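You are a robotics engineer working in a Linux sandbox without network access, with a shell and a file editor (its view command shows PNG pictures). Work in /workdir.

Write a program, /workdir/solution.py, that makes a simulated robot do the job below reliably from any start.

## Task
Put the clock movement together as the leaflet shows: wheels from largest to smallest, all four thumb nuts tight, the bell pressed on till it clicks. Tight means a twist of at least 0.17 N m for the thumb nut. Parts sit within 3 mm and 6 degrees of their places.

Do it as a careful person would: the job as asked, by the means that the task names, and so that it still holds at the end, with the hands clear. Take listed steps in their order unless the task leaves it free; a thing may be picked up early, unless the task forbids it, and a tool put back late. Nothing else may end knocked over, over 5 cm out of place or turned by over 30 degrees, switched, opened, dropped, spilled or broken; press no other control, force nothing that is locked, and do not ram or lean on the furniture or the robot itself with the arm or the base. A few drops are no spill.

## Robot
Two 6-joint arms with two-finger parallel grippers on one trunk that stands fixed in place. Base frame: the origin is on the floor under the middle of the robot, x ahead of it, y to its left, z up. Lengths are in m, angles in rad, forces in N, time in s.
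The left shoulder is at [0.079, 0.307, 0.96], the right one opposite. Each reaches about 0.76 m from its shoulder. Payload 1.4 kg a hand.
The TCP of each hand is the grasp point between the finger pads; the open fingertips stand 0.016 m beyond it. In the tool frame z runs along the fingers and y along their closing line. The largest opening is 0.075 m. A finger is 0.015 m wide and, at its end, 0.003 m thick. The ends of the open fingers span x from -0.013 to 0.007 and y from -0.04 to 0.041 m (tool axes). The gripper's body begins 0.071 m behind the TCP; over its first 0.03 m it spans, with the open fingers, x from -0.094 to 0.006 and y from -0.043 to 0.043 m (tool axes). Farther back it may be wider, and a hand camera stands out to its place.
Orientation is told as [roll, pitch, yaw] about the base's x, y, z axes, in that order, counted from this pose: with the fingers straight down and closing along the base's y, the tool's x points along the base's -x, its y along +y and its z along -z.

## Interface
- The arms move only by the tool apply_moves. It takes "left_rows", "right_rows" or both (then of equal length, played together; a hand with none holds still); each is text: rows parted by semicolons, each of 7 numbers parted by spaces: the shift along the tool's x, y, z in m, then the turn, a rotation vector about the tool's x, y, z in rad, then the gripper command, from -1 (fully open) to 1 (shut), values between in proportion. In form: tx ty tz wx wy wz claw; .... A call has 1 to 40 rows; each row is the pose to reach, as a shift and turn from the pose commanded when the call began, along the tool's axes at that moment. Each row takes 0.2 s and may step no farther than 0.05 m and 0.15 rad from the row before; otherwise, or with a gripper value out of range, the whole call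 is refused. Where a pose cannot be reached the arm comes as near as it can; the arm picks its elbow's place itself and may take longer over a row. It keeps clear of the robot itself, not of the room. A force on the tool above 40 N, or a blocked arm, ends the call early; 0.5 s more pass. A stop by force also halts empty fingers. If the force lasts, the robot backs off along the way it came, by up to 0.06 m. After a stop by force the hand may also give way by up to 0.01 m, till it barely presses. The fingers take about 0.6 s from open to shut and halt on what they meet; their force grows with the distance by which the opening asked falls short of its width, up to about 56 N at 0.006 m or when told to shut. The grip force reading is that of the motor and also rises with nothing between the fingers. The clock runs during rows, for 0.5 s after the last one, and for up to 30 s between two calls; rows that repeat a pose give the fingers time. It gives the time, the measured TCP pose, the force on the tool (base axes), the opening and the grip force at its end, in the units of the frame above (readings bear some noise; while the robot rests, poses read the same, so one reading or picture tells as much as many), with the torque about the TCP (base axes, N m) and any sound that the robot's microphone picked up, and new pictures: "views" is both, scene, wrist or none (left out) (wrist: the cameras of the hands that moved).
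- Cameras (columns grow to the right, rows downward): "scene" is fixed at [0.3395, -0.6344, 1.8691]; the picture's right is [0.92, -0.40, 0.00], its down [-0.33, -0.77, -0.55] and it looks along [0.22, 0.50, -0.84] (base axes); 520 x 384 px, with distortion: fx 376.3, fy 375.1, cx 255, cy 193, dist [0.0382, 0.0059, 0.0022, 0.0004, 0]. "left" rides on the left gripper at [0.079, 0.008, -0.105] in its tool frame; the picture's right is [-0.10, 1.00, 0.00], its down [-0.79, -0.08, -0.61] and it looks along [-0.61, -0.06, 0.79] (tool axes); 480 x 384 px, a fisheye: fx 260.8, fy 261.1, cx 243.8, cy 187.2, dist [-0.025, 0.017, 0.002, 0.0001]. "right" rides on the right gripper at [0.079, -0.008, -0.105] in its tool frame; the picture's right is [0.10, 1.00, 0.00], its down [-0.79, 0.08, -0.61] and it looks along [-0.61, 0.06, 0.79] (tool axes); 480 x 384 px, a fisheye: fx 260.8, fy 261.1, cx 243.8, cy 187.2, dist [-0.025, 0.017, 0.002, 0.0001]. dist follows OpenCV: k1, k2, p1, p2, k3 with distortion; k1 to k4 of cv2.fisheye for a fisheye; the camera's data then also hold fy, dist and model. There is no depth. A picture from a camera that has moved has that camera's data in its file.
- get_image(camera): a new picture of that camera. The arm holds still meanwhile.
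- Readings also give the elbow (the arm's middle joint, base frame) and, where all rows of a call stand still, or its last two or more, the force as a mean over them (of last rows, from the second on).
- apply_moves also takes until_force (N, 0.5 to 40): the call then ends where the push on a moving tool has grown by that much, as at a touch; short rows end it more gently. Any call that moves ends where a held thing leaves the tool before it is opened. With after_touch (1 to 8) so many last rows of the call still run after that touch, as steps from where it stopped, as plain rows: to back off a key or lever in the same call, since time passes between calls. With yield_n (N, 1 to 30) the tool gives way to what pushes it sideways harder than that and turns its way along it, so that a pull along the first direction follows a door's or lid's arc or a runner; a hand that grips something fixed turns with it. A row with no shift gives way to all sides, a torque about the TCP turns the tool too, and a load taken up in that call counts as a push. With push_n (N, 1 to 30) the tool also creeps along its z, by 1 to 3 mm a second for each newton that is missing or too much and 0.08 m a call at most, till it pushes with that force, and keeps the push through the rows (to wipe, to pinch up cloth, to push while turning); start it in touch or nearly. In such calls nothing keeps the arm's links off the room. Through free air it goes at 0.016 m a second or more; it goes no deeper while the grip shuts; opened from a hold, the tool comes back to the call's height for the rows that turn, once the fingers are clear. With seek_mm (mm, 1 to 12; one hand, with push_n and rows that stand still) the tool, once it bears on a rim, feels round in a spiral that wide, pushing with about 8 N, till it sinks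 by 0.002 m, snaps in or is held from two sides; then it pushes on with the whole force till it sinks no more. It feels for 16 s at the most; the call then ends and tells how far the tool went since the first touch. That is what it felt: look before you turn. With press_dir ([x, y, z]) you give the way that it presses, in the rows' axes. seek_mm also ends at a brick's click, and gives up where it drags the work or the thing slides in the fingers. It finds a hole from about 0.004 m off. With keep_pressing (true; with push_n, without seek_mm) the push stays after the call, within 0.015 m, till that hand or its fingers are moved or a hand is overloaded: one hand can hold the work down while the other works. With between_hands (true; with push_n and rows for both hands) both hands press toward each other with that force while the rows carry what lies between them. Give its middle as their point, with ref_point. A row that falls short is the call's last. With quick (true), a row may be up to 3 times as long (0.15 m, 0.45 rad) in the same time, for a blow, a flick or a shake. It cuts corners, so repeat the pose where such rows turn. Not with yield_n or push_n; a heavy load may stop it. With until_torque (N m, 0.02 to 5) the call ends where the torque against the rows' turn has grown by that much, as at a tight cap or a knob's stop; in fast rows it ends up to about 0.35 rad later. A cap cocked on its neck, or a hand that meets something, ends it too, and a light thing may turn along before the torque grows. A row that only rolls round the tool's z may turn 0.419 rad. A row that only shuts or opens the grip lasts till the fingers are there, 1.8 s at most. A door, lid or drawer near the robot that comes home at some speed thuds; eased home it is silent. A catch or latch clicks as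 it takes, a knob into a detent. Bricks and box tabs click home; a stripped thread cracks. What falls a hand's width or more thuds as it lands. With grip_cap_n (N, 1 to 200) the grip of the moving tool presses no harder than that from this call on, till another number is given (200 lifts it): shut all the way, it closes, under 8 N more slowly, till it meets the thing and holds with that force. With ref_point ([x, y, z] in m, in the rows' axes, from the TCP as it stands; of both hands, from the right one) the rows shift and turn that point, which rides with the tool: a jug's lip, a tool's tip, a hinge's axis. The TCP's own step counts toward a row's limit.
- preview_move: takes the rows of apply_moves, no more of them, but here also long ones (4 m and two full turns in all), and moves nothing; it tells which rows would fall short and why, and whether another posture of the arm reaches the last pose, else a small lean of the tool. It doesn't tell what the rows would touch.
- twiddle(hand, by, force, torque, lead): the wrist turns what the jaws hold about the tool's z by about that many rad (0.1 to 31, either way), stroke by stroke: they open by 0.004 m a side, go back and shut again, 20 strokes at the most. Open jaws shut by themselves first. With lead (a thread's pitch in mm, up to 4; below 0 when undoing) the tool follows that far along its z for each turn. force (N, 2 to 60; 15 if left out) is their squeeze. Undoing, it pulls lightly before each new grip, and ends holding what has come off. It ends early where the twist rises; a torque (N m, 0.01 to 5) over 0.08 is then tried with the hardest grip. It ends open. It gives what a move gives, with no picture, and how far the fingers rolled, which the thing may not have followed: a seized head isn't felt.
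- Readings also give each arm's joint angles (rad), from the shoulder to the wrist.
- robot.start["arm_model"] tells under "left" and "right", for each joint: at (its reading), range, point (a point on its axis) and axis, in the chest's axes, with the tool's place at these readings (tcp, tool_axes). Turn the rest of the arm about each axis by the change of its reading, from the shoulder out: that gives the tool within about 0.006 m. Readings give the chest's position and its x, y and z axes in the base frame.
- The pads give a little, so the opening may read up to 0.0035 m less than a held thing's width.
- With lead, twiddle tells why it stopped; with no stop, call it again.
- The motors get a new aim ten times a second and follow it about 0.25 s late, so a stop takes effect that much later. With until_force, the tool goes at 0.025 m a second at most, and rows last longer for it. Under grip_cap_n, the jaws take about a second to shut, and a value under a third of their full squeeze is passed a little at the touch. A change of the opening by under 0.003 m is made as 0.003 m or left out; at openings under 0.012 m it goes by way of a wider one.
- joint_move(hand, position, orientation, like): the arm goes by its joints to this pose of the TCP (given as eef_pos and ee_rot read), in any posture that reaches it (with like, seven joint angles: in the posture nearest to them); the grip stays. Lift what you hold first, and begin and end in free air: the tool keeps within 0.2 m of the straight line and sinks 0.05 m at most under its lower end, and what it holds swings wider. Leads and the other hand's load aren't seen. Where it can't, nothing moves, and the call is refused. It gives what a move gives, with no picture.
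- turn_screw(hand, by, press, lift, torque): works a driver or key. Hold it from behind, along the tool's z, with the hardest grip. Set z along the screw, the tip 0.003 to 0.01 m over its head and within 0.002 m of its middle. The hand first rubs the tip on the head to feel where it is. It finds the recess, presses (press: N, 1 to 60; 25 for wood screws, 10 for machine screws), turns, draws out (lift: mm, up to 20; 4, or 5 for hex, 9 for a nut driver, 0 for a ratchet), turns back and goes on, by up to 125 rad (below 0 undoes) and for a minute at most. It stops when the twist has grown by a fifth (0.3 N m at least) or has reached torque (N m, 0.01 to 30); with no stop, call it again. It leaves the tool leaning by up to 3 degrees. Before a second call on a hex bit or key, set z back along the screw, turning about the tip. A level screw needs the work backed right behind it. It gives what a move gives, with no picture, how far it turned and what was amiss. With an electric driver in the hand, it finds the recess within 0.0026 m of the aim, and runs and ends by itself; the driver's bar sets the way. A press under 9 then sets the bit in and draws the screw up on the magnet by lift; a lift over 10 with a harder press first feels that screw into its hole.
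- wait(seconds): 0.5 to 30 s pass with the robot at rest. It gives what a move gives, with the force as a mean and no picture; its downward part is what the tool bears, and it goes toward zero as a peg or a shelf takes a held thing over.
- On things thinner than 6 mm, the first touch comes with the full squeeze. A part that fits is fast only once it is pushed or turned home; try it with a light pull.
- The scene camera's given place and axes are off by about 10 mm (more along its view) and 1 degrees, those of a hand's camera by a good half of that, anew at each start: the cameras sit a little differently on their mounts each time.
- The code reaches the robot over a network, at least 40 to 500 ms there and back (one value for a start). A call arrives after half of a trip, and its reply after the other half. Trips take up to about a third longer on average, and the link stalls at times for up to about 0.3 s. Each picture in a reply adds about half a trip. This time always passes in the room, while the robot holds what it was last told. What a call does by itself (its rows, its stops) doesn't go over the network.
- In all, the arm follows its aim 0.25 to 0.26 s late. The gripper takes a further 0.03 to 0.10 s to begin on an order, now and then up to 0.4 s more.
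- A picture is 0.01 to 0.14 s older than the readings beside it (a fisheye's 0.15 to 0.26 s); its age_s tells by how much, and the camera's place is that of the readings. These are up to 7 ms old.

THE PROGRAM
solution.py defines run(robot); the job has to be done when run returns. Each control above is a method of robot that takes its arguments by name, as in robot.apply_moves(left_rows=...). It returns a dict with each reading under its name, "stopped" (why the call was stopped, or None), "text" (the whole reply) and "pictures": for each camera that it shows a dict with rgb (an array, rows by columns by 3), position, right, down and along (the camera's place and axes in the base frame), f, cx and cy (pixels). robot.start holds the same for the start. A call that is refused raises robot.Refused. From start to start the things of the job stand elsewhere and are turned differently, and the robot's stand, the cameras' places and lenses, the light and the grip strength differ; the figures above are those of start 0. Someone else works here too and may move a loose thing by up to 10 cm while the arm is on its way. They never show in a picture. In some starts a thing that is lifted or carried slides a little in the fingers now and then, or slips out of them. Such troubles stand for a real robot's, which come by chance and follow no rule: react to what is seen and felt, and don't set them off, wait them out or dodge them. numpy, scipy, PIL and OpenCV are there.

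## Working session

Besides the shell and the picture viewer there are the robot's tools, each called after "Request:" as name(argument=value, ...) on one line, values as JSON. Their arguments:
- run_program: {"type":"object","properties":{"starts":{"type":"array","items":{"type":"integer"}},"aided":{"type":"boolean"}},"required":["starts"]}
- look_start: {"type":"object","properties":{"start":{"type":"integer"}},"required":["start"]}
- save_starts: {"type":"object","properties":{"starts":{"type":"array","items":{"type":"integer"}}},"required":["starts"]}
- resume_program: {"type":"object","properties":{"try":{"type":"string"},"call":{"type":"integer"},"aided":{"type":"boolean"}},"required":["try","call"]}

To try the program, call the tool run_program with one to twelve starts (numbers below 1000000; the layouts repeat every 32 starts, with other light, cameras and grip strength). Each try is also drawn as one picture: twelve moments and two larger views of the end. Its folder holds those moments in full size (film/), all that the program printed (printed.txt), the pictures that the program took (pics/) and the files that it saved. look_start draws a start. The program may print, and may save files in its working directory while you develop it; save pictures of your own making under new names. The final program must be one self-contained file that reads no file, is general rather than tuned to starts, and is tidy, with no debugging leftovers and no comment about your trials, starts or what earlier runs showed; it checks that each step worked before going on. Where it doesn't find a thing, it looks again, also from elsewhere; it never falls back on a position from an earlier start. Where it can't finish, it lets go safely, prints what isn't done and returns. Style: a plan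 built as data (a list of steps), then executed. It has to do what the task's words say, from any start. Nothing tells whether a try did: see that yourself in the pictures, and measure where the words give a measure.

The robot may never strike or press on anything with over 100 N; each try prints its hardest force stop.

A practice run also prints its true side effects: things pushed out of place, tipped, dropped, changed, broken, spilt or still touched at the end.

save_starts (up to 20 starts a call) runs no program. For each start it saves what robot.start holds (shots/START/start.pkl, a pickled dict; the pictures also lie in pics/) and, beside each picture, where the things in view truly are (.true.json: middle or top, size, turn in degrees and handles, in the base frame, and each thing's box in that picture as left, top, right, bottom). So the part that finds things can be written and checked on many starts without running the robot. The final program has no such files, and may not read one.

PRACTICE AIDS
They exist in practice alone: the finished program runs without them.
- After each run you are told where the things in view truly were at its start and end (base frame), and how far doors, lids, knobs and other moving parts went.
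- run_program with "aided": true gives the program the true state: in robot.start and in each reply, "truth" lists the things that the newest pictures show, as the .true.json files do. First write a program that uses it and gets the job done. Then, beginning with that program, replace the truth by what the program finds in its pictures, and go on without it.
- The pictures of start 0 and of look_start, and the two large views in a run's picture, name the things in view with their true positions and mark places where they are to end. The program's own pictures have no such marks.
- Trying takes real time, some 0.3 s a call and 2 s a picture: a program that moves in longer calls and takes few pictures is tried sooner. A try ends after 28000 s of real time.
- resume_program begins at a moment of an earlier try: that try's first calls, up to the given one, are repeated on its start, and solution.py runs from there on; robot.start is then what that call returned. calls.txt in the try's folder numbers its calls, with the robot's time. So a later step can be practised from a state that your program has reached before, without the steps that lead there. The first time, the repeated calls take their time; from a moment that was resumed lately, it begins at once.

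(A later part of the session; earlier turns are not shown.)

```bash
cd /workdir; cat src/75_slide.py src/78_assemble.py src/80_plan.py dev/xdev.py dev/mk.sh
```

```text
# ---------------------------------------------------------------- sliding the back plate within reach

STRIDE = 0.014
STUD_PINCH, STUD_OPENING = 0.046, 0.022
GYRATION = 0.055
BASE = oblong(84, 62, 0, ANY)[0].points[::2] * MM


def laid_out(states, points):
    """Where these points of the back plate lie for each state (x, y, yaw), as complex numbers."""
    return (states[:, 0] + 1j * states[:, 1])[:, None] + np.exp(1j * states[:, 2:]) * (np.asarray(points)[:, :2] @ [1, 1j])


def trailed(states, spot, pull):
    """The states after a pull at a spot, about which the plate is free to swing."""
    lever = spot - (states[:, 0] + 1j * states[:, 1])
    turn = (lever.conj() * pull).imag / (GYRATION ** 2 + abs(lever) ** 2)
    middle = spot + pull - lever * np.exp(1j * turn)
    return np.c_[middle.real, middle.imag, states[:, 2] + turn]


def reach_cost(distance):
    """About what the tilt costs that a hand needs at this distance from its shoulder."""
    return tilt_cost(np.interp(distance, (0.49, 0.545, 0.585, 0.62, 0.65, 0.9), (8, 20, 30, 40, 50, 150)) * DEG)


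class Slider(Handler):
    def plate_state(self):
        return np.array([[*self.plate.place[:2], yaw_of(self.plate.pose)]])

    def strain(self, states, fittings):
        """How hard the work would be with the back plate in each of these states."""
        seats, total = laid_out(states, [fitting.seat[:3, 3] for fitting in fittings]), 0
        for fitting, seat in zip(fittings, seats.T):
            turned, ways = fitting.thing.shape is NUT, []
            for arm in self.arms:
                there = reach_cost(abs(seat - complex(*SHOULDER[arm.side][:2])) + 0.02 * turned)
                ways.append(there * (1 + turned) + (reach_cost(arm.distance_to(fitting.thing.place)) - there).clip(0, 1.5 * RELAY_COST))
            total = total + np.minimum(*ways)
        return total

    def plan_slide(self, fittings, price):
        """A beam search over short pulls at the studs, behind which the plate trails. The price is that of starting at each stud.
        Gives the first pulls, as long as they are at one stud: that stud and the spots to which it goes."""
        corner = np.array([self.chest.place[0] - 0.5, -0.7, 0])
        grid = np.dstack([*np.meshgrid(np.arange(200), np.arange(460), indexing='ij'), np.zeros((200, 460))]) * 0.003 + corner
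        room, studs = self.free_room(grid, [self.plate], 0.01), np.array(STUDS) * MM

        def gaps(states):
            cells = (laid_out(states, BASE) - complex(*corner[:2])) / 0.003
            return room[cells.real.round().astype(int).clip(0, 199), cells.imag.round().astype(int).clip(0, 459)]

        states = self.plate_state()
        best, margin = (self.strain(states, fittings)[0], ()), np.minimum(0.008, gaps(states)[0] - 0.002)
        costs, paths = np.zeros(1), [()]
        for _ in range(22):
            parent, stud, veer = (part.ravel() for part in np.meshgrid(range(len(states)), range(4), np.linspace(-1.2, 1.2, 7)))
            spot = laid_out(states, studs)[parent, stud]
            lever = spot - laid_out(states, [(0, 0)])[parent, 0]
            pull = STRIDE * lever / abs(lever) * np.exp(1j * veer)
            last = np.array([path[-1][0] if path else -1 for path in paths])[parent]
            states = trailed(states[parent], spot, pull)
            costs = costs[parent] + 0.12 + np.where(last < 0, np.array(price)[stud], 2.0 * (last != stud))
            within = np.min([abs(spot + pull - complex(*place[:2])) for place in SHOULDER.values()], 0) < 0.615
            totals = np.where(within & (gaps(states) >= margin).all(1), costs + self.strain(states, fittings), math.inf)
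            order = np.argsort(totals)[:np.isfinite(totals).sum()]
            cells = np.c_[states / [0.008, 0.008, 0.12], stud][order].round()
            keep = order[np.sort(np.unique(cells, axis=0, return_index=True)[1])][:600]
            if not len(keep):
                break
            paths = [paths[parent[k]] + ((stud[k], spot[k] + pull[k]),) for k in keep]
            states, costs = states[keep], costs[keep]
            best = min(best, (totals[keep[0]], paths[0]), key=lambda option: option[0])
        self.debug = best  #DEV
        leg = list(takewhile(lambda pull: pull[0] == best[1][0][0], best[1]))
        return (leg[0][0], [np.array([spot.real, spot.imag, BENCH + STUD_PINCH]) for _, spot in leg]) if leg else (None, [])

    def stud_spot(self, stud):
        return np.array([*np.array(STUDS[stud]) * MM, STUD_PINCH])

    def stud_stance(self, stud):
        """How to pinch a stud low down, so that the plate doesn't tip when it is pulled."""
        spot, found = carried(self.plate.pose, self.stud_spot(stud)), []
        for arm in self.arms:
            for tilt in TILTS[3:]:
                for heading in arm.heading_to(spot) + TURNS[5:-5]:
                    tool = pinching(spot, heading, tilt)
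                    if min(arm.room(tool), arm.room(shifted(tool, UP * 0.045))) > 0.07:
                        gap = self.clearance(arm, tool, STUD_OPENING) / MM
                        if gap > 3:
                            cost = tilt_cost(tilt) + max(0, 7 - gap) + 1.5 * abs(heading - arm.heading_to(spot))
                            found.append(Stance(cost, arm, tilt, heading))
        return cheapest(found)

    def pull(self, stance, stud, spots):
        """Pulls the pinched stud from spot to spot, the aim leading by as much as the arm trails. Tells whether it got through."""
        arm = stance.arm
        for spot in spots:
            start = arm.pinch
            for part in 0.5, 1:
                tool = pinching(start + (spot - start) * [part, part, 1], stance.take, stance.tilt)
                if arm.room(tool) < 0.05 or self.clearance(arm, tool, STUD_OPENING, [self.plate]) < 0.002:
                    return False
                arm.move(arm.through([tool], 0.004) + [arm.aim_at(tool)], part == 1)
                arm.sag = arm.sag + 0.6 * (arm.aim - arm.joints - arm.sag)
            was = complex(*carried(self.plate.pose, self.stud_spot(stud))[:2])
            x, y, yaw = trailed(self.plate_state(), was, complex(*(arm.pinch - start)[:2]))[0]
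            self.plate.put(None, upright(x, y, BENCH, yaw), spread(2, 0.3, 0.1, 2))
            self.watch(arm, self.plate, 6)
        return True

    def slide_plate(self, fittings):
        """Pulls the back plate by its studs to where the hands work best, if that is worth the while."""
        for price in 6, 2, 2, 2, 3, 4, 5:
            stances = [self.stud_stance(stud) for stud in range(4)]
            stud, spots = self.plan_slide(fittings, [price + 0.2 * stance.cost for stance in stances])
            if not spots:
                return
            stance, arm = stances[stud], stances[stud].arm
            self.study(arm)
            arm.set_opening(STUD_OPENING)
            self.straddle(arm, self.plate, self.stud_spot(stud), stance.take, stance.tilt, (0.05, 0.025))
            arm.shut()
            if not 0.002 < arm.opening < 0.009:
                raise Trouble('the fingers missed the stud')
            for _ in range(12):
                chosen, spots = self.plan_slide(fittings, [2.5 * (other != stud) for other in range(4)])
                if chosen != stud or not self.pull(stance, stud, spots[:3]):
                    break
            arm.sag = np.zeros(6)
            self.withdraw(arm, STUD_OPENING)
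            self.watch(arm, self.plate, 4)
            self.left.studied = self.right.studied = False


# ---------------------------------------------------------------- the steps of the job

PITCH = 1.0 * MM
MOST_TURNS = 9
TIGHT = 0.27
HARDEST_PRESS = 34


def longest_run(flags):
    """The first and the last index of the longest run of true flags."""
    runs = [[k for k, _ in run] for flag, run in groupby(enumerate(flags), lambda pair: pair[1]) if flag]
    run = max(runs, key=len, default=[0])
    return run[0], run[-1]


class Assembler(Slider):
    def far_ones_first(self, *groups):
        """Gives the first fittings of each group the far studs, to which parts on the near ones would bar the way, and the far parts."""
        def far(place):
            return -min(arm.distance_to(place) for arm in self.arms)

        for group in groups:
            things = sorted((fitting.thing for fitting in group), key=lambda thing: far(thing.place))
            seats = sorted((fitting.seat for fitting in group), key=lambda seat: -(self.plate.pose @ seat)[0, 3])
            for fitting, thing, seat in zip(group, things, seats):
                fitting.thing, fitting.seat = thing, seat

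    def seated(self, fitting):
        off = self.off_seat(fitting)
        return fitting.thing.bearer is self.plate and np.linalg.norm(off[:2]) < 3 * MM and off[2] < 3 * MM

    def mount(self, fitting):
        """Puts a thing over its pin and lets it down on its seat."""
        thing = fitting.thing
        if self.seated(fitting):
            return
        arm, heading = self.fetch(fitting)
        arm.sounds.clear()
        self.put_over(arm, fitting, heading)
        self.lower(arm, fitting, heading)
        self.hand_over(arm, fitting.seat)
        self.withdraw(arm, thing.width + WIDER_TO_LEAVE)
        if not self.look(arm, thing, thing.doubt(1, 5, 1, 1)).saw(thing) and thing.shape is NUT:
            self.watch(arm, thing, 2)
        if not self.seated(fitting):
            raise Trouble(f'the {thing.name} does not sit on its seat')

    def close_movement(self, fitting):
        """Mounts the front plate. From then on the plates and all between them are looked for as one thing."""
        self.mount(fitting)
        self.plate.shape = MOVEMENT
        self.things[:] = [thing for thing in self.things if thing not in (self.front, *self.wheels, *self.pillars)]

    def turning_stance(self, nut):
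        """The tilt and the headings between which a hand can turn the nut, clockwise from take to give."""
        found = []
        for arm in self.arms:
            headings = arm.heading_to(nut.place) + TURNS[2:-2]
            for tilt in TILTS:
                first, last = longest_run([self.awkwardness(arm, nut, nut.place, heading, tilt, WIDER_TO_LEAVE, 0.02) < math.inf
                                           for heading in headings])
                if last > first + 1:
                    found.append(Stance(tilt_cost(tilt) + 60 / (last - first), arm, tilt, headings[last], headings[first]))
        if not found:
            raise Trouble('no hand can turn the thumb nut')
        return cheapest(found)

    @staticmethod
    def round_nut(stance, nut, heading, up=0.0):
        return pinching(nut.place + UP * (nut.pinch + up), heading, stance.tilt)

    def arc(self, stance, nut, first, last, up=0.0):
        headings = np.linspace(first, last, int(abs(last - first) / 0.11) + 2)[1:]
        return stance.arm.through([self.round_nut(stance, nut, heading, up) for heading in headings])

    def take_nut(self, stance, nut, heading=None):
        """Grips the nut for a stroke: from above, or swinging back with open fingers from this heading."""
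        arm = stance.arm
        if heading is None:
            arm.set_opening(nut.width + 0.014)
            self.straddle(arm, nut, UP * nut.pinch, stance.take, stance.tilt, (0.018,))
        else:
            arm.open(nut.width + 0.012)
            arm.move(self.arc(stance, nut, heading, stance.take, 0.002))
            self.centre(arm, nut, UP * nut.pinch, stance.take, stance.tilt)
        arm.shut()
        if abs(arm.opening + 0.0025 - nut.width) > 0.003:
            raise Trouble('the fingers did not close on the thumb nut as they should')

    def follow_nut(self, nut, angle):
        """Lowers the nut in the mind by what a turn should have done."""
        fall = min(angle / (2 * math.pi) * PITCH, max(0, nut.local.value[2, 3] - FRONT_TOP * MM))
        nut.local.value = shifted(nut.local.value, -UP * fall)
        self.belief.loosen(nut.local, nut.doubt(0.05, 0.2, 0.01, 0))
        self.belief.loosen(self.plate.local, spread(0.2, 0, 0, 0.1))

    def leave_nut(self, arm, nut):
        arm.open(nut.width + 0.012)
        arm.lift(0.035)
        arm.sync()

    def run_down(self, stance, nut, most, idle):
        """Turns in quick strokes till the twist rises; notes the twist of the idle ones, and gives the angle turned."""
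        arm, turned, heading = stance.arm, 0, None
        while turned < most:
            self.take_nut(stance, nut, heading)
            start = arm.heading
            free = arm.send(self.arc(stance, nut, stance.take, stance.give), until_torque=0.15)
            turned += wrapped(start - arm.heading)
            self.follow_nut(nut, wrapped(start - arm.heading))
            if not free:
                break
            idle.append(arm.twist)
            heading = stance.give
        self.leave_nut(arm, nut)
        return turned

    def tighten(self, stance, nut, idle):
        """Turns in small steps. The nut is tight when a fresh grip comes up to the twist again with next to no turn."""
        arm, heading, firm = stance.arm, None, False
        for _ in range(6):
            self.take_nut(stance, nut, heading)
            start, twists = arm.heading, [0]
            for heading in np.arange(stance.take, stance.give, -0.05)[1:]:
                if not arm.send(arm.through([self.round_nut(stance, nut, heading)]) * 2):
                    break
                twists.append(arm.twist - idle)
                if min(twists[-2:]) > TIGHT - 0.04 and twists[-1] > TIGHT or np.median(twists[-9:]) < 0.04 < start - arm.heading - 0.5:
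                    break
            turned = wrapped(start - arm.heading)
            self.follow_nut(nut, turned)
            was_firm, firm = firm, max(twists[-2:]) > TIGHT - 0.04
            if was_firm and firm and turned < 0.35:
                self.leave_nut(arm, nut)
                return True
            if np.median(twists[-9:]) < 0.04 and not firm:
                break
            if not arm.synced:
                self.leave_nut(arm, nut)
                heading = None
        self.leave_nut(arm, nut)
        return False

    def screw_down(self, fitting):
        nut = fitting.thing
        self.mount(fitting)
        stance, left, idle = self.turning_stance(nut), MOST_TURNS * 2 * math.pi, []
        self.study(stance.arm)
        while left > 0:
            left -= self.run_down(stance, nut, left, idle) + 1
            if self.tighten(stance, nut, float(np.clip(np.median(idle), 0, 0.2)) if idle else 0.08):
                self.watch(stance.arm, nut, 2)
                if nut.local.value[2, 3] > (FRONT_TOP + 3) * MM:
                    raise Trouble('the thumb nut jams above the front plate')
                return
        raise Trouble('the thumb nut does not get tight')

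    def press_home(self, fitting):
        """Presses the bell down by its knob, harder and harder, till it clicks."""
        def clicked():
            return any(word in sound for arm in self.arms for sound in arm.sounds for word in ('snap', 'click'))

        bell = fitting.thing
        self.mount(fitting)
        if clicked():
            return
        stance = cheapest(self.stance(arm, bell, bell.pose, bell.pose, 0.01) for arm in self.arms)
        if stance.arm is None:
            raise Trouble('no hand can press the bell')
        arm = stance.arm
        arm.set_opening(bell.width + WIDER_TO_TAKE)
        self.straddle(arm, bell, UP * bell.pinch, stance.take, stance.tilt, (0.02,))
        arm.shut()
        rest = arm.joints + arm.sag
        for force in range(4, HARDEST_PRESS + 1, 2):
            aims = arm.sweep(arm.aim, rest + arm.bias(-UP * force), 0.01)
            if not arm.send(aims + aims[-1:]) or clicked():
                break
        self.withdraw(arm, bell.width + WIDER_TO_TAKE)
        if not clicked():
            raise Trouble('the bell has not clicked')

    def recover(self):
        """After trouble: frees the hands, takes them up, and looks for what was dropped or missed."""
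        for arm in self.arms:
            if arm.held and arm.opening < arm.held.width / 2:
                self.missed.append(arm.held)
                arm.held.lose()
                arm.held = None
            if not arm.parked:
                arm.aim, arm.sag = (arm.aim, np.zeros(6)) if arm.synced else (arm.joints, np.zeros(6))
                arm.send(arm.sweep(arm.aim, arm.joints, 0.01))
                if not arm.held:
                    arm.set_opening(max(arm.opening + 0.006 * (arm.claw > 0.9), 0.02))
                    arm.send([arm.aim] * 3)
                arm.send(arm.line(arm.raised(arm.pose, TRAVEL), 0.01))
                arm.sync()
        while self.missed:
            self.look_for(self.missed[-1])
            self.missed.pop()

    def stand_clear(self):
        for arm in self.arms:
            if arm.held:
                self.put_away(arm)
            if not arm.parked:
                self.park(arm)


# ---------------------------------------------------------------- the plan

ATTEMPTS = 6


@dataclass
class Step:
    words: str
    action: object
    details: tuple = ()


def fitting(thing, at, seat, top):
    return Fitting(thing, pose(np.array([*at, seat]) * MM), (top - seat) * MM)


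def make_plan(job):
    wheels = [fitting(wheel, at, PLATE_TOP, PIN_TOP) for wheel, at in zip(job.wheels, PINS)]
    pillars = [fitting(pillar, at, PLATE_TOP, STUD_TOP) for pillar, at in zip(job.pillars, STUDS)]
    front = fitting(job.front, (0, 0), FRONT_SEAT, STUD_TOP + 0.5)
    nuts = [fitting(nut, at, THREAD_START, STUD_TOP) for nut, at in zip(job.nuts, STUDS)]
    bell = fitting(job.bell, (0, 0), BELL_SEAT, BELL_SEAT + 10)
    return [
        Step('find the parts', job.survey),
        Step('bring the back plate within reach', job.slide_plate, ([*wheels, *pillars, front, *nuts, bell],)),
        Step('share out the pillars and the nuts', job.far_ones_first, (pillars, nuts)),
        *(Step(f'put the {wheel.thing.name} on its pin', job.mount, (wheel,)) for wheel in wheels),
        *(Step(f'put pillar {k} on its stud', job.mount, (pillar,)) for k, pillar in enumerate(pillars, 1)),
        Step('put the front plate on', job.close_movement, (front,)),
        *(Step(f'screw thumb nut {k} tight', job.screw_down, (nut,)) for k, nut in enumerate(nuts, 1)),
        Step('press the bell on', job.press_home, (bell,)),
        Step('take the hands clear', job.stand_clear),
    ]


def attempt(job, step, tries, troubled=False):
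    """Does a step; after trouble it puts things in order and tries again. Tells whether the step worked."""
    for _ in range(tries):
        try:
            if troubled:
                job.recover()
            step.action(*step.details)
            return True
        except (Trouble, job.robot.Refused) as trouble:
            print(f'Trouble with "{step.words}": {trouble}')
            troubled = True
    return False


def run(robot):
    job = Assembler(robot)
    plan = make_plan(job)
    for done, step in enumerate(plan):
        if not attempt(job, step, ATTEMPTS):
            job.missed.clear()
            attempt(job, plan[-1], 3, True)
            print('Not done: ' + '; '.join(step.words for step in plan[done:-1]))
            return
    print('The clock movement is put together.')
import pickle,time,traceback
np.set_printoptions(precision=1,suppress=True,linewidth=220)
LOGF=open('log.txt','w');G={}
def say(*a): print(*a,file=LOGF,flush=True)
NM={'back plate':'clock back plate','front plate':'clock front plate','bell':'copper bell','pillar':'blued pillar','board':'green baize board'}
class Log:
    def __init__(s,robot):
        s.r=robot;s.start=robot.start;s.Refused=robot.Refused;s.log=[('start',{},s.slim(robot.start))];s.T=robot.start.get('truth',[]);s.looks=[];s.states=[];s.t=0;s.P=None
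    def slim(s,o):
        o=dict(o);o.pop('text',None)
        if o.get('pictures'): o['pictures']={k:{a:b for a,b in v.items() if a!='rgb'} for k,v in o['pictures'].items()}
        return o
    def __getattr__(s,n):
        f=getattr(s.r,n)
        def g(**k):
            out=f(**k);s.log.append((n,k,s.slim(out)));s.t=out.get('time',s.t)
            if out.get('pictures'): s.T=out.get('truth',[])
            for t in s.T:
                if t['name']=='clock back plate': s.P=t
            if out.get('stopped') or out.get('heard'): say('  !!',len(s.log)-1,n,out.get('stopped'),out.get('heard'))
            return out
        return g
    def save(s): pickle.dump(s.log,open('log.pkl','wb'));pickle.dump((s.looks,s.states),open('looks.pkl','wb'))
def N(): return len(G['r'].log)-1
def true(th):
    L=[t for t in G['r'].T if t['name']==NM.get(th.name,th.name) and 'centre' in t]
    return min(L,key=lambda t:np.linalg.norm(th.place+UP*.01-t['centre'])) if L else None
def tr(th):
    t=true(th);P=G['r'].P
    if not t or not P or 'foot_top_z' not in t: return ''
    rel=spin(-UP*P['yaw']*DEG)@(np.array([*t['centre'][:2],t['foot_top_z'][0]])-[*P['centre'][:2],BENCH])/MM
    return 'true %s tilt %s yaw %s est %s'%(rel.round(),t['tilt'],t['yaw'],carried(inverse(G['job'].plate.pose),th.place)/MM)
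def short(t): return (t.name[0]+t.name.split()[-1][0]+t.name[6:7]).strip()
def hook(cls,name,before=None,after=None):
    raw=cls.__dict__[name];f=raw.__func__ if isinstance(raw,staticmethod) else raw
    def g(*a,**k):
        if before: before(*a,**k)
        out=f(*a,**k)
        if after: after(out,*a,**k)
        return out
    setattr(cls,name,staticmethod(g) if isinstance(raw,staticmethod) else g)
def S(s): return '%s t%.0f take%.0f give%.0f c%.1f'%(s.arm.side,s.tilt/DEG,s.take/DEG,s.give/DEG,s.cost)
def looked(lk,job,arm,*a,**k):
    say('    look',N(),arm.side[0],' '.join('%s:%.0f%s'%(short(t),f.score*100,'' if f.good else '-') for t,f in lk.fits.items()),'play',step_between(np.eye(4),arm.play.value)[:3]/MM,tr(arm.held) if arm.held else '')
    G['r'].looks.append(dict(n=N(),side=arm.side,mount=arm.mount.value,opening=arm.opening,camera=arm.camera,tool=arm.pose,held=job.things.index(arm.held) if arm.held else None,offsets=arm.offsets.value,closed=job.plate.shape is MOVEMENT,
        things=[(t.name,t.pose,t.known,(lk.fits[t].score,lk.fits[t].pose) if t in lk.fits else None) for t in job.things]))
hook(Handler,'look',after=looked)
hook(Handler,'pick',lambda j,th,s:say('  PICK',N(),th.name,S(s),th.place/MM),lambda o,j,th,s:say('  picked',N(),'open %.1f'%(s.arm.opening/MM),'pinch',carried(th.local.value,UP*th.pinch)/MM,tr(th)))
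hook(Handler,'centre',after=lambda o,j,arm,th,spot,*a:say('   centre',N(),(arm.pinch-carried(th.pose,spot))/MM))
hook(Handler,'take_aim',after=lambda o,j,arm,goal,h:say('   aim',N(),j.miss(arm,arm.joints,goal())/MM))
hook(Handler,'sink',after=lambda o,j,arm,level,depth:say('   SINK',N(),'%.1f'%((arm.held.place[2]-level)/MM),'F',arm.force))
hook(Handler,'put_over',after=lambda o,j,arm,f,h:say('  over',N(),j.off_seat(f)/MM,'seat',f.seat[:3,3]/MM,tr(f.thing)))
hook(Handler,'lower',after=lambda o,j,arm,f,h:say('  lowered',N(),j.off_seat(f)/MM,'F',arm.force,'open %.1f'%(arm.opening/MM),tr(f.thing)))
hook(Handler,'set_down',lambda j,arm,g,h:say('  SETDOWN',N(),g[:3,3]/MM))
hook(Assembler,'mount',after=lambda o,j,f:say('  MOUNTED',N(),j.off_seat(f)/MM,tr(f.thing)))
hook(Assembler,'run_down',lambda j,s,*a:say('  RUN',N(),S(s)),lambda o,j,s,nut,most,idle:say('  ran',N(),'%.2f turns'%(o/6.283),'idle',(np.array(idle)*100).round(),tr(nut)))
hook(Assembler,'follow_nut',lambda j,nut,a:say('   stroke',N(),'%.0f'%(a/DEG),'twists',(np.array(G.pop('tw',[]))*100).round(),'open',[round(x.opening/MM,1) for x in j.arms if not x.parked],tr(nut)))
hook(Assembler,'tighten',after=lambda o,j,s,nut,idle:say('  TIGHT' if o else '  loose',N(),'idle %.2f'%idle,tr(nut),G['r'].P and (G['r'].P['centre'],G['r'].P['yaw'])))
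hook(Slider,'plan_slide',after=lambda o,j,f,p:say('  slideplan',N(),np.array(p),'%.0f'%j.debug[0],''.join(str(x[0]) for x in j.debug[1]),j.plate_state()[0]/[MM,MM,DEG],G['r'].P and (G['r'].P['centre'],G['r'].P['yaw'])))
hook(Slider,'pull',after=lambda o,j,s,stud,spots:say('  pulled',N(),o,S(s),(s.arm.pinch-spots[-1])/MM,'F',s.arm.force,G['r'].P and G['r'].P['tilt']))
hook(Bench,'look_for',lambda j,th:say('  LOOKFOR',N(),th.name))
hook(Finder,'take_stock',after=lambda o,j,looks:say('  stock',N(),' '.join('%s%s'%(short(t),(t.place[:2]/MM).round().astype(int) if t.known else '?') for t in j.things if t.bearer is None)))
_tw=Arm.twist.fget
def _twist(a): v=_tw(a);G.setdefault('tw',[]).append(v);return v
Arm.twist=property(_twist)
_bias=Arm.bias
def _b(a,f): say('   press',N(),'%.0f'%-f[2],a.force,a.pinch/MM);return _bias(a,f)
Arm.bias=_b
def print(*a,**k):
    if k: return __import__('builtins').print(*a,**k)
    say('PRINT',N(),*a);__import__('builtins').print(*a)
ARM=('claw','parked','synced','aim','sag','sag_gain','studied','joints','opening')
def snapshot(job,plan):
    allt=G['all'];ix=lambda b:None if b is None else b.side if isinstance(b,Arm) else allt.index(b)
    return dict(n=N(),belief=job.belief.state(),things=[(ix(t.bearer),t.found) for t in allt],closed=job.plate.shape is MOVEMENT,arms=[{k:getattr(a,k) for k in ARM} for a in job.arms],fit=[(allt.index(f.thing),f.seat) for f in plan[1].details[0]])
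def restore(job,plan,st):
    allt=G['all'];job.belief.restore(st['belief'])
    for t,(b,f) in zip(allt,st['things']): t.bearer=None if b is None else getattr(job,b) if isinstance(b,str) else allt[b];t.found=f
    for a,d in zip(job.arms,st['arms']): a.__dict__.update(d)
    for f,(k,seat) in zip(plan[1].details[0],st['fit']): f.thing=allt[k];f.seat=seat
    if st['closed']: job.plate.shape=MOVEMENT;job.things[:]=[t for t in job.things if t not in (job.front,*job.wheels,*job.pillars)]
RESUME=None;SKIP=lambda step:False
_mp,_att,_run=make_plan,attempt,run
def make_plan(job):
    G['job']=job;G['all']=list(job.things);G['plan']=plan=_mp(job)
    if RESUME: restore(job,plan,RESUME[1]);return [s for s in plan[RESUME[0]:] if not SKIP(s)]
    return [s for s in plan if not SKIP(s)]
def attempt(job,step,*a):
    k=[id(s) for s in G['plan']].index(id(step));say('STEP',k,N(),'t%.0f'%G['r'].t,'real%.0f'%(time.time()-G['t0']),step.words);G['r'].states.append((k,snapshot(job,G['plan'])));out=_att(job,step,*a);G['r'].save();return out
def run(robot):
    G['r']=r=Log(robot);G['t0']=time.time()
    if RESUME:
        for h in SHOULDER:
            if h not in r.start.get('pictures',{}): r.start.setdefault('pictures',{})[h]=r.get_image(camera=h)['pictures'][h]
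    try: _run(r)
    except Exception: say('CRASH',traceback.format_exc());raise
    finally: r.save();say('END',N(),'t%.0f'%r.t,'real%.0f'%(time.time()-G['t0']))
#!/bin/bash
cd /workdir/dev; ./build.sh; cat core.py xdev.py "$@" > ../solution.py; cd ../tmp; python -m py_compile ../solution.py
```

```bash
cd /workdir/runs; grep -v "^    look" 019_start87/log.txt | cut -c1-200 | tail -60
```

```text
STEP 1 20 t55 real117 bring the back plate within reach
  slideplan 20 [6.5 6.5 6.5 6.5] 26  [382.   -1.  -97.7] ([0.387, -0.006, 0.803], -98.0)
STEP 2 20 t55 real120 share out the pillars and the nuts
STEP 3 20 t55 real120 put the spring barrel on its pin
  PICK 20 spring barrel left t8 take-3 give-39 c1.2 [439.8 281.2 766.8]
   centre 29 [-0.   0.9  0.1]
  picked 32 open 13.2 pinch [-1.3  0.1 11.1] true [-287.    8.   32.] tilt 3 yaw -84.0 est [-286.8    9.5   33.2]
   aim 45 [ 1.  -0.2  0. ]
   SINK 50 -8.6 F [-1.7  1.2 -1.4]
  over 51 [ 0.1  1.9 25.1] seat [-35.9  -2.   31. ] true [-36.  -2.  55.] tilt 1 yaw -120.0 est [-35.8  -0.1  56.1]
  lowered 54 [0.8 2.4 0.3] F [0.1 0.  4.3] open 13.2 true [-35.  -2.  31.] tilt 1 yaw -120.0 est [-35.1   0.4  31.3]
  MOUNTED 57 [-0.1  1.1  1.3] true [-36.  -1.  31.] tilt 0 yaw -120.0 est [-36.   -0.9  32.3]
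STEP 4 57 t167 real238 put the large wheel on its pin
  PICK 57 large wheel left t8 take9 give-82 c2.2 [433.1 358.1 765.5]
   centre 61 [ 1.   0.7 -0.3]
  picked 64 open 12.9 pinch [-1.3  0.1 11.9] true [-361.   -7.   41.] tilt 3 yaw -85.0 est [-361.3   -4.2   38.4]
   aim 75 [-0.6  0.7  0. ]
   SINK 79 -5.9 F [-1.4  2.  -1.1]
  over 80 [ 1.5  1.5 27.9] seat [-4.3 10.6 31. ] true [-5. 10. 60.] tilt 0 yaw -177.0 est [-2.9 12.1 58.9]
  lowered 83 [1.7 1.9 0.9] F [ 0.4 -1.5  0.7] open 12.9 true [-5. 11. 32.] tilt 1 yaw -177.0 est [-2.6 12.5 31.9]
  MOUNTED 86 [0.3 0.7 0.5] true [-5. 11. 31.] tilt 0 yaw -177.0 est [-4.  11.3 31.5]
STEP 5 86 t226 real317 put the middle wheel on its pin
  PICK 86 middle wheel left t8 take-13 give24 c3.0 [446.9 207.9 767.1]
   centre 91 [-0.8  1.  -1.1]
  picked 94 open 12.0 pinch [-2.2  0.4 11.4] true [-218.   24.   39.] tilt 1 yaw -81.0 est [-216.7   27.    37.5]
   aim 105 [ 0.1 -0.6  0. ]
   SINK 109 1.2 F [-2.4  2.1  2.6]
   aim 122 [-1. -1.  0.]
   SINK 127 0.6 F [-2.2  1.4  2.3]
   aim 132 [ 0.2 -0.2  0. ]
   SINK 138 -6.0 F [-0.4  1.1 -1. ]
  over 139 [-1.4  0.7 28.2] seat [18.2 -9.7 31. ] true [ 19. -11.  58.] tilt 0 yaw -44.0 est [16.8 -9.  59.2]
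  lowered 143 [-0.5  1.4  0.7] F [-0.7  1.1  3.6] open 12.0 true [ 19. -10.  31.] tilt 1 yaw -44.0 est [17.8 -8.3 31.7]
  MOUNTED 146 [0.1 1.1 2.2] true [ 19. -10.  31.] tilt 0 yaw -44.0 est [18.4 -8.6 33.2]
STEP 6 146 t333 real472 put the small wheel on its pin
  PICK 146 small wheel left t8 take-21 give-46 c3.7 [452.3 150.1 767.5]
PRINT 149 Trouble with "put the small wheel on its pin": the small wheel is not where it was
  LOOKFOR 153 small wheel
  stock 156 cc[633 -72] bb[411 253] prr[ 385 -200] bpl[382   1] fpp[ 514 -245] tnn[ 332 -315] tnn[ 421 -401] tnn[ 347 -415] tnn[ 511 -398] bb[544 -64]
  PICK 156 small wheel left t8 take-21 give-46 c3.4 [452.1 148.7 767.9]
PRINT 159 Trouble with "put the small wheel on its pin": the small wheel is not where it was
  LOOKFOR 163 small wheel
  stock 166 cc[633 -72] bb[411 253] prr[ 385 -200] bpl[382   1] fpp[ 514 -245] tnn[ 332 -315] tnn[ 421 -401] tnn[ 347 -415] tnn[ 511 -398] bb[544 -64]
  PICK 166 small wheel left t8 take-21 give-46 c3.3 [452.1 148.5 768. ]
PRINT 169 Trouble with "put the small wheel on its pin": the small wheel is not where it was
  LOOKFOR 173 small wheel
  stock 176 cc[633 -72] bb[411 253] prr[ 385 -200] bpl[382   1] fpp[ 514 -245] tnn[ 332 -315] tnn[ 420 -401] tnn[ 347 -415] tnn[ 511 -398] bb[544 -64]
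  PICK 176 small wheel left t8 take-21 give-46 c3.4 [452.1 148.4 768. ]
PRINT 179 Trouble with "put the small wheel on its pin": the small wheel is not where it was
  LOOKFOR 183 small wheel
  stock 186 cc[633 -72] bb[411 253] prr[ 385 -200] bpl[382   1] fpp[ 514 -245] tnn[ 332 -315] tnn[ 420 -401] tnn[ 347 -415] tnn[ 511 -398] bb[544 -64]
  PICK 186 small wheel left t8 take-21 give-46 c3.4 [452.1 148.3 768.1]
PRINT 189 Trouble with "put the small wheel on its pin": the small wheel is not where it was
  LOOKFOR 193 small wheel
  stock 196 cc[633 -72] bb[411 253] prr[ 385 -200] bpl[382   1] fpp[ 514 -245] tnn[ 332 -314] tnn[ 420 -401] tnn[ 347 -415] tnn[ 511 -398] bb[544 -64]
  PICK 196 small wheel left t8 take-21 give-46 c3.4 [452.1 148.2 768.1]
PRINT 199 Trouble with "put the small wheel on its pin": the small wheel is not where it was
STEP 17 199 t427 real564 take the hands clear
PRINT 204 Not done: put the small wheel on its pin; put pillar 1 on its stud; put pillar 2 on its stud; put pillar 3 on its stud; put pillar 4 on its stud; put the front plate on; screw thumb nut 1 ti
END 204 t435 real570
```

```bash
cd /workdir/runs; grep -v "^    look\|stroke\|centre" 019_start84/log.txt | cut -c1-190 | head -170
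```

```text
STEP 0 0 t0 real0 find the parts
  stock 20 cc[723 -98] bb[510 212] prr[ 505 -215] bpl[629 -20] fpp[ 489 -212] tnn[ 527 -336] tnn[ 452 -421] tnn[ 620 -419] tnn[ 646 -213] bb[ 669 -154]
STEP 1 20 t61 real121 bring the back plate within reach
  slideplan 20 [ 6.8  inf 10.3  6.9] 54 0000000000000111110000 [ 628.7  -19.9 -168.8] ([0.643, -0.003, 0.803], -167.0)
  slideplan 29 [0.  2.5 2.5 2.5] 47 0000000000000011111000 [ 629.   -19.2 -168.6] ([0.643, -0.003, 0.803], -167.0)
  pulled 35 True right t26 take24 give0 c3.9 [ 1.3 -4.3  1.2] F [ 7.5  1.1 -0.4] 0
  slideplan 35 [0.  2.5 2.5 2.5] 50 000000000000 [ 599.2  -34.7 -179.8] ([0.612, -0.019, 0.803], -178.0)
  pulled 41 True right t26 take24 give0 c3.9 [-0.1 -4.2  1.9] F [ 5.8 -1.8  1.1] 0
  slideplan 41 [0.  2.5 2.5 2.5] 49 0000000000 [569.9 -50.9 161.7] ([0.583, -0.037, 0.803], 163.0)
  pulled 47 True right t26 take24 give0 c3.9 [-2.8 -8.2  1.5] F [ 2.2 -7.9  5.4] 0
  slideplan 47 [0.  2.5 2.5 2.5] 52 3333333333 [538.3 -59.2 140.3] ([0.551, -0.049, 0.804], 141.0)
  slideplan 50 [2.5 2.5 3.2 2.6] 52 3333333333 [539.  -59.1 140. ] ([0.551, -0.049, 0.803], 141.0)
PRINT 61 Trouble with "bring the back plate within reach": the fingers did not get round the back plate
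  slideplan 65 [6.5 6.5 7.2 6.6] 56 333333333 [538.7 -58.9 139.9] ([0.551, -0.049, 0.803], 141.0)
  slideplan 72 [2.5 2.5 2.5 0. ] 48 3000000001111000 [538.5 -58.8 139.8] ([0.551, -0.049, 0.803], 141.0)
  pulled 74 True left t20 take-32 give0 c3.0 [14.1 -7.6  2.9] F [ 2.3 -1.5  0.2] 0
  slideplan 74 [2.5 2.5 2.5 0. ] 47 3300000001111000 [538.8 -60.2 139.5] ([0.551, -0.049, 0.803], 141.0)
  pulled 78 True left t20 take-32 give0 c3.0 [  1.7 -10.    2.8] F [ 6.6 -3.5 -0.2] 0
  slideplan 78 [2.5 2.5 2.5 0. ] 47 330000011111000 [537.1 -58.7 140.4] ([0.549, -0.049, 0.803], 142.0)
  pulled 82 True left t20 take-32 give0 c3.0 [-6.2 -7.1  2.8] F [ 4.7 -3.6  0.9] 0
  slideplan 82 [2.5 2.5 2.5 0. ] 47 30000001111000 [531.4 -53.2 144.3] ([0.544, -0.044, 0.803], 146.0)
  pulled 84 True left t20 take-32 give0 c3.0 [ -5.4 -12.7   2.8] F [ 3.7 -5.7  3.4] 0
  slideplan 84 [2.5 2.5 2.5 0. ] 50 300000003111000 [531.6 -53.2 144.5] ([0.544, -0.044, 0.803], 146.0)
  pulled 86 True left t20 take-32 give0 c3.0 [ -5.6 -12.5   2.9] F [ 0.5 -7.1  1.1] 0
  slideplan 86 [2.5 2.5 2.5 0. ] 47 30000001111000 [531.5 -53.3 144.4] ([0.544, -0.044, 0.804], 146.0)
  pulled 88 True left t20 take-32 give0 c3.0 [-3.5 -6.9  2.7] F [-2.9 -6.6  1.6] 0
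  slideplan 88 [2.5 2.5 2.5 0. ] 48 30000000001111000 [530.6 -48.9 141.6] ([0.543, -0.039, 0.804], 143.0)
  pulled 90 True left t20 take-32 give0 c3.0 [-8.1 -2.6  2.9] F [-3.8 -6.5  2.4] 0
  slideplan 90 [2.5 2.5 2.5 0. ] 50 333333333 [530.  -44.  138.6] ([0.542, -0.034, 0.804], 140.0)
  pulled 96 True left t20 take-32 give0 c3.0 [8.5 3.4 1.1] F [ 6.6 -6.9  2.8] 0
  slideplan 96 [2.5 2.5 2.5 0. ] 49 3333333 [516.8 -15.6 150.1] ([0.53, -0.006, 0.803], 151.0)
  pulled 102 True left t20 take-32 give0 c3.0 [ 3.1 24.4  0.6] F [7.  4.1 6.3] 0
  slideplan 102 [2.5 2.5 2.5 0. ] 52 0000 [502.7  18.2 171. ] ([0.515, 0.028, 0.804], 172.0)
  slideplan 105 [2.5 2.7 2.8 2.5] 51 00000 [502.5  18.3 170.7] ([0.515, 0.028, 0.803], 172.0)
  slideplan 114 [0.  2.5 2.5 2.5] 49 00000 [502.   18.5 170.8] ([0.515, 0.028, 0.803], 172.0)
  pulled 120 True left t17 take-39 give0 c2.5 [16.   3.9  0.5] F [7.8 4.  2.3] 1
  slideplan 120 [0.  2.5 2.5 2.5] 49 0000 [ 490.3   10.5 -179.2] ([0.502, 0.02, 0.805], -177.0)
  pulled 126 True left t17 take-39 give0 c2.5 [9.6 2.5 1.4] F [8.9 6.  2.6] 0
  slideplan 126 [0.  2.5 2.5 2.5] 50 00 [ 475.4    4.3 -171.6] ([0.486, 0.014, 0.804], -171.0)
  pulled 130 True left t17 take-39 give0 c2.5 [  7.2 -13.4   1.2] F [ 9.2  1.4 -0.3] 0
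  slideplan 130 [0.  2.5 2.5 2.5] 50  [ 461.6   -0.9 -172.7] ([0.472, 0.006, 0.803], -171.0)
  slideplan 133 [2.5 2.5 2.5 2.5] 50  [ 460.1   -2.7 -172.6] ([0.472, 0.006, 0.803], -171.0)
STEP 2 133 t386 real512 share out the pillars and the nuts
STEP 3 133 t386 real512 put the spring barrel on its pin
  PICK 133 spring barrel left t17 take-7 give-34 c2.5 [544.3 237.7 767.2]
  picked 143 open 13.5 pinch [-1.7  0.1 10.1] true [-102. -233.   27.] tilt 4 yaw -98.0 est [-100.6 -231.3   28.6]
   aim 151 [0.4 0.3 0. ]
   SINK 156 -6.9 F [ 0.1  0.  -1.2]
  over 157 [ 0.7  0.4 26.8] seat [-35.9  -2.   31. ] true [-36.  -2.  56.] tilt 1 yaw -124.0 est [-35.2  -1.6  57.8]
  lowered 159 [0.6 0.5 1.3] F [ 2.2 -2.   1.2] open 13.5 true [-36.  -2.  30.] tilt 1 yaw -124.0 est [-35.3  -1.5  32.3]
  MOUNTED 162 [-0.6  0.7  0.6] true [-36.  -2.  31.] tilt 0 yaw -124.0 est [-36.5  -1.3  31.6]
STEP 4 162 t460 real595 put the large wheel on its pin
  PICK 162 large wheel left t14 take2 give-18 c2.6 [556.9 313.6 766.8]
  picked 169 open 12.4 pinch [-1.9  0.2 12.2] true [-128. -305.   31.] tilt 3 yaw -105.0 est [-130.7 -302.8   31.8]
   aim 182 [-1.7  1.2  0. ]
   SINK 186 -5.6 F [-0.9 -0.3 -0.5]
  over 187 [ 0.5  0.2 28. ] seat [-4.3 10.6 31. ] true [-4. 11. 58.] tilt 1 yaw -124.0 est [-3.9 10.8 59. ]
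  lowered 189 [-1.1  0.9 -0.2] F [ 2.2 -1.3  2.9] open 12.4 true [-4. 11. 31.] tilt 0 yaw -124.0 est [-5.5 11.5 30.8]
  MOUNTED 192 [-0.3  0.9  1.4] true [-4. 11. 31.] tilt 0 yaw -124.0 est [-4.6 11.5 32.4]
STEP 5 192 t533 real696 put the middle wheel on its pin
  PICK 192 middle wheel left t8 take-16 give-38 c1.2 [532.8 165.7 767.4]
  picked 200 open 12.7 pinch [-3.3  0.1 10.3] true [ -88. -163.   37.] tilt 2 yaw -97.0 est [ -87.7 -161.8   37.1]
   aim 203 [-0.1 -0.   0. ]
   SINK 209 -0.4 F [ 0.5 -1.3  3.8]
   aim 212 [-0.2 -0.   0. ]
   SINK 217 -7.0 F [-2.3  1.5 -0.2]
  over 218 [-0.5  1.2 26.9] seat [18.2 -9.7 31. ] true [ 19. -10.  58.] tilt 0 yaw -119.0 est [17.7 -8.5 57.9]
  lowered 220 [-0.8  1.3  0.6] F [ 1.8 -0.7 -0.2] open 12.7 true [ 19. -10.  32.] tilt 1 yaw -119.0 est [17.4 -8.4 31.6]
  MOUNTED 223 [-0.4  0.6  1.1] true [ 18. -10.  31.] tilt 0 yaw -118.0 est [17.9 -9.1 32.1]
STEP 6 223 t603 real800 put the small wheel on its pin
  PICK 223 small wheel left t11 take-23 give29 c3.5 [522.7 103.5 767.7]
  picked 231 open 12.2 pinch [-1.8  0.1 10.2] true [ -70. -103.   37.] tilt 2 yaw -93.0 est [ -69.7 -102.4   38.3]
   aim 243 [1.9 0.1 0. ]
   SINK 246 -5.1 F [-3.3  2.3 -1. ]
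  over 247 [-1.6 -0.6 27.8] seat [39.   6.5 31. ] true [39.  6. 59.] tilt 0 yaw -40.0 est [37.5  5.9 58.8]
  lowered 251 [-1.4  0.2 -0.2] F [-0.3  0.4  2. ] open 12.2 true [40.  7. 31.] tilt 0 yaw -40.0 est [37.6  6.7 30.8]
  MOUNTED 254 [-0.4  0.5  0.9] true [40.  7. 31.] tilt 0 yaw -40.0 est [38.6  7.  31.9]
STEP 7 254 t677 real911 put pillar 1 on its stud
  PICK 254 pillar left t29 take-22 give-36 c4.7 [459.8 138.7 767.7]
  picked 261 open 13.8 pinch [-0.4  0.1 11. ] true [ -10. -147.   39.] tilt 2 yaw -92.0 est [ -10.6 -145.4   39.8]
   aim 274 [1.1 1.2 0. ]
   SINK 279 -0.5 F [-2.3  1.5  3.7]
   aim 292 [-2.1  2.2  0. ]
   SINK 298 -7.6 F [-0.9  1.2 -0.2]
  over 299 [ 0.8  0.8 48.8] seat [-60.  39.  31.] true [-60.  40.  79.] tilt 1 yaw -105.0 est [-59.2  39.8  79.8]
  lowered 304 [-0.1  2.1  0.2] F [-2.2  1.1  3.8] open 13.8 true [-60.  40.  31.] tilt 1 yaw -105.0 est [-60.1  41.1  31.2]
  MOUNTED 307 [0.3 0.9 1. ] true [-60.  40.  31.] tilt 0 yaw -106.0 est [-59.7  39.9  32. ]
STEP 8 307 t796 real1109 put pillar 2 on its stud
  PICK 307 pillar left t20 take1 give-29 c3.0 [486.3 304.1 767.2]
  picked 314 open 13.8 pinch [-3.5  0.1 11.3] true [ -58. -306.   40.] tilt 2 yaw -107.0 est [ -58.3 -304.4   39.8]
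   aim 327 [0.1 0.3 0. ]
   SINK 332 -5.7 F [-1.   1.   0.4]
  over 333 [ 0.9 -0.9 50.5] seat [-60. -39.  31.] true [-59. -40.  79.] tilt 2 yaw -138.0 est [-59.1 -39.9  81.5]
  lowered 338 [-0.4 -0.7  1.8] F [-0.7  1.   5.7] open 13.8 true [-60. -40.  31.] tilt 2 yaw -138.0 est [-60.4 -39.7  32.8]
  MOUNTED 341 [-0.5 -0.1  0.6] true [-60. -40.  31.] tilt 0 yaw -138.0 est [-60.5 -39.1  31.6]
STEP 9 341 t878 real1234 put pillar 3 on its stud
  PICK 341 pillar left t14 take-15 give-45 c2.1 [468.8 193.8 767.4]
  picked 348 open 14.3 pinch [-1.7  0.2 10.6] true [ -25. -201.   40.] tilt 2 yaw -97.0 est [ -23.6 -200.3   40.9]
   aim 351 [ 0.1 -0.3  0. ]
   SINK 355 -5.1 F [ 0.6 -1.2  0.9]
  over 356 [-0.1  1.1 51.2] seat [60. 39. 31.] true [61. 40. 82.] tilt 1 yaw -128.0 est [59.9 40.1 82.2]
  lowered 360 [-1.2  2.   1.8] F [ 0.1 -0.2  0.1] open 14.3 true [60. 40. 32.] tilt 2 yaw -127.0 est [58.8 41.  32.8]
  MOUNTED 363 [-0.2  0.8  1.6] true [60. 40. 31.] tilt 0 yaw -126.0 est [59.8 39.8 32.6]
STEP 10 363 t934 real1318 put pillar 4 on its stud
  PICK 363 pillar left t8 take-7 give-39 c1.2 [477.6 249.2 767. ]
  picked 370 open 14.3 pinch [-0.6 -0.3 13. ] true [ -41. -254.   39.] tilt 2 yaw -98.0 est [ -40.1 -252.4   39.3]
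   aim 375 [ 0.3 -0.3  0. ]
   SINK 380 -8.5 F [-1.3  0.5  0.6]
  over 381 [-0.7  0.6 47.9] seat [ 60. -39.  31.] true [ 60. -40.  80.] tilt 1 yaw -130.0 est [ 59.3 -38.4  78.9]
  lowered 384 [-1.4  1.2  0.4] F [-0.4  0.4  0.3] open 14.3 true [ 60. -40.  32.] tilt 1 yaw -130.0 est [ 58.6 -37.8  31.4]
  MOUNTED 387 [-0.4  0.1  0.9] true [ 60. -40.  31.] tilt 0 yaw -130.0 est [ 59.6 -38.9  31.9]
STEP 11 387 t992 real1395 put the front plate on
  PICK 387 front plate right t11 take-39 give65 c3.7 [ 489.1 -214.8  772.1]
  picked 398 open 14.0 pinch [-2.5 -0.  10.8] true [ 13. 213.  25.] tilt 4 yaw -95.0 est [ 14.4 210.7  30.2]
   aim 409 [1.5 0.1 0.2]
   SINK 414 -4.0 F [-3.8 -2.6  0.5]
   aim 427 [0.4 1.5 0.2]
   SINK 432 -7.2 F [-3.5 -2.7 -2.4]
  over 433 [-1.  -1.5  8.1] seat [ 0.  0. 73.] true [ 0.  0. 81.] tilt 1 yaw 10.0 est [-1.  -1.5 81.1]
  lowered 435 [-1.  -1.4 -0.7] F [2.5 3.1 1.1] open 14.0 true [ 0.  0. 73.] tilt 0 yaw 9.0 est [-1.  -1.4 72.3]
  MOUNTED 438 [-1.7 -0.4  0.5] true [-0. -1. 73.] tilt 0 yaw 9.0 est [-1.7 -0.4 73.5]
STEP 12 438 t1125 real1558 screw thumb nut 1 tight
  PICK 438 thumb nut right t29 take19 give29 c6.1 [ 647.7 -211.4  759.9]
  picked 448 open 21.9 pinch [-3.8  0.1 10.4] true [-154.  231.   24.] tilt 3 yaw 92.0 est [-147.4  227.5   23.6]
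   aim 451 [-0.1  0.4  0. ]
   SINK 457 -0.7 F [-4.2 -3.2  1.7]
   aim 462 [-0.3  0.2  0. ]
   SINK 468 -1.2 F [-4.1 -1.8  0.9]
   aim 474 [-0.3  0.   0. ]
   SINK 481 -5.2 F [-1.2 -1.3  2.5]
  over 482 [-3.7 -1.9  1.3] seat [-60.  39.  82.] true [-68.  35.  81.] tilt 5 yaw 103.0 est [-63.7  37.1  83.3]
  lowered 487 [-6.8 -3.3  1.4] F [1.4 1.7 5. ] open 21.9 true [-71.  35.  81.] tilt 4 yaw 103.0 est [-66.8  35.7  83.4]
PRINT 492 Trouble with "screw thumb nut 1 tight": the thumb nut is not where it was
  LOOKFOR 496 thumb nut
  stock 499 cc[724 -97] bb[510 215] prr[ 492 -213] bpl[465  -6] tnn[ 530 -335] tnn[ 456 -421] tnn[ 621 -419] bb[ 670 -153]
  stock 499 cc[724 -97] bb[510 214] prr[ 492 -213] bpl[465  -6] tnn[ 529 -335] tnn[ 455 -421] tnn[ 621 -419] tnn[611 -46] bb[ 670 -154]
  PICK 499 thumb nut right t32 take25 give29 c7.0 [611.4 -45.7 760. ]
  picked 507 open 23.5 pinch [-0.5 -0.2 11.2] true [-135.   62.   20.] tilt 2 yaw 79.0 est [-132.3   61.9   20.4]
   aim 517 [-0.1 -0.   0. ]
   SINK 522 -2.3 F [0.8 0.2 2.4]
   aim 532 [0.1 0.1 0. ]
   SINK 537 -2.1 F [-1.3 -0.9  2.9]
   aim 542 [ 0.  -0.1  0. ]
   SINK 549 -2.8 F [-0.7 -1.1  4. ]
   aim 560 [0.1 0.4 0. ]
   SINK 566 -6.6 F [-1.4 -1.4  0.9]
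  over 567 [ 1.7  1.7 -0.9] seat [-60.  39.  82.] true [-60.  40.  82.] tilt 0 yaw 100.0 est [-58.3  40.7  81.1]
  lowered 569 [ 2.1  1.7 -0.9] F [-3.7 -1.9 -0.9] open 21.9 true [-60.  40.  82.] tilt 0 yaw 99.0 est [-57.9  40.7  81.1]
  MOUNTED 572 [ 0.1  0.8 -2.1] true [-60.  40.  82.] tilt 0 yaw 99.0 est [-59.9  39.8  79.9]
  RUN 572 right t29 take89 give-31 c9.7
  !! 684 apply_moves stopped in row 12 (right hand): the torque grew by the amount asked; the commanded pose is now the measured one None
  ran 687 6.12 turns idle [12.  6. 11.  1. 13.  9. 13.  3. 10. 12. 11.  0.  5. 12.  0.  7. 10.  4.] true [-59.  41.  76.] tilt 0 yaw 162.0 est [-61.   35.7  72.5]
  TIGHT 719 idle 0.10 true [-59.  41.  76.] tilt 0 yaw 79.0 est [-61.   37.1  73. ] ([0.472, 0.006, 0.803], -171.0)
STEP 13 720 t1901 real2826 screw thumb nut 2 tight
  PICK 720 thumb nut right t26 take-12 give36 c4.9 [ 621.3 -419.2  759.9]
  picked 727 open 21.9 pinch [-0.3 -0.  11.9] true [-97. 427.  24.] tilt 4 yaw -166.0 est [-103.9  423.2   24.8]
   aim 735 [0.6 0.  0. ]
   SINK 741 -1.1 F [-0.9 -1.5  3.1]
   aim 754 [2.5 0.9 0. ]
   SINK 759 -1.4 F [-3.3 -3.3  2.8]
   aim 762 [-0.1 -0.4  0. ]
   SINK 768 -0.6 F [2.3 1.3 5.8]
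   aim 781 [-0.5 -0.8  0. ]
   SINK 783 -5.2 F [0.9 0.2 0.6]
  over 784 [2.3 0.8 0.5] seat [-60. -39.  82.] true [-60. -39.  82.] tilt 0 yaw -120.0 est [-57.7 -38.2  82.5]
  lowered 786 [2.3 0.7 0.5] F [4.1 2.6 3.6] open 21.9 true [-60. -39.  82.] tilt 0 yaw -120.0 est [-57.7 -38.3  82.5]
  MOUNTED 789 [ 0.3 -0.2 -0.6] true [-60. -39.  82.] tilt 0 yaw -120.0 est [-59.7 -39.2  81.4]
  RUN 789 left t26 take30 give-90 c8.9
  !! 900 apply_moves stopped in row 3 (left hand): the torque grew by the amount asked; the commanded pose is now the measured one None
  ran 903 6.00 turns idle [ 9.  9.  8. -1. 12.  8. 10.  4.  4.  8.  9.  8.  9.  8.  5. 11. 11. -1.] true [-60. -40.  76.] tilt 0 yaw -118.0 est [-62.5 -40.8  74.3]
```

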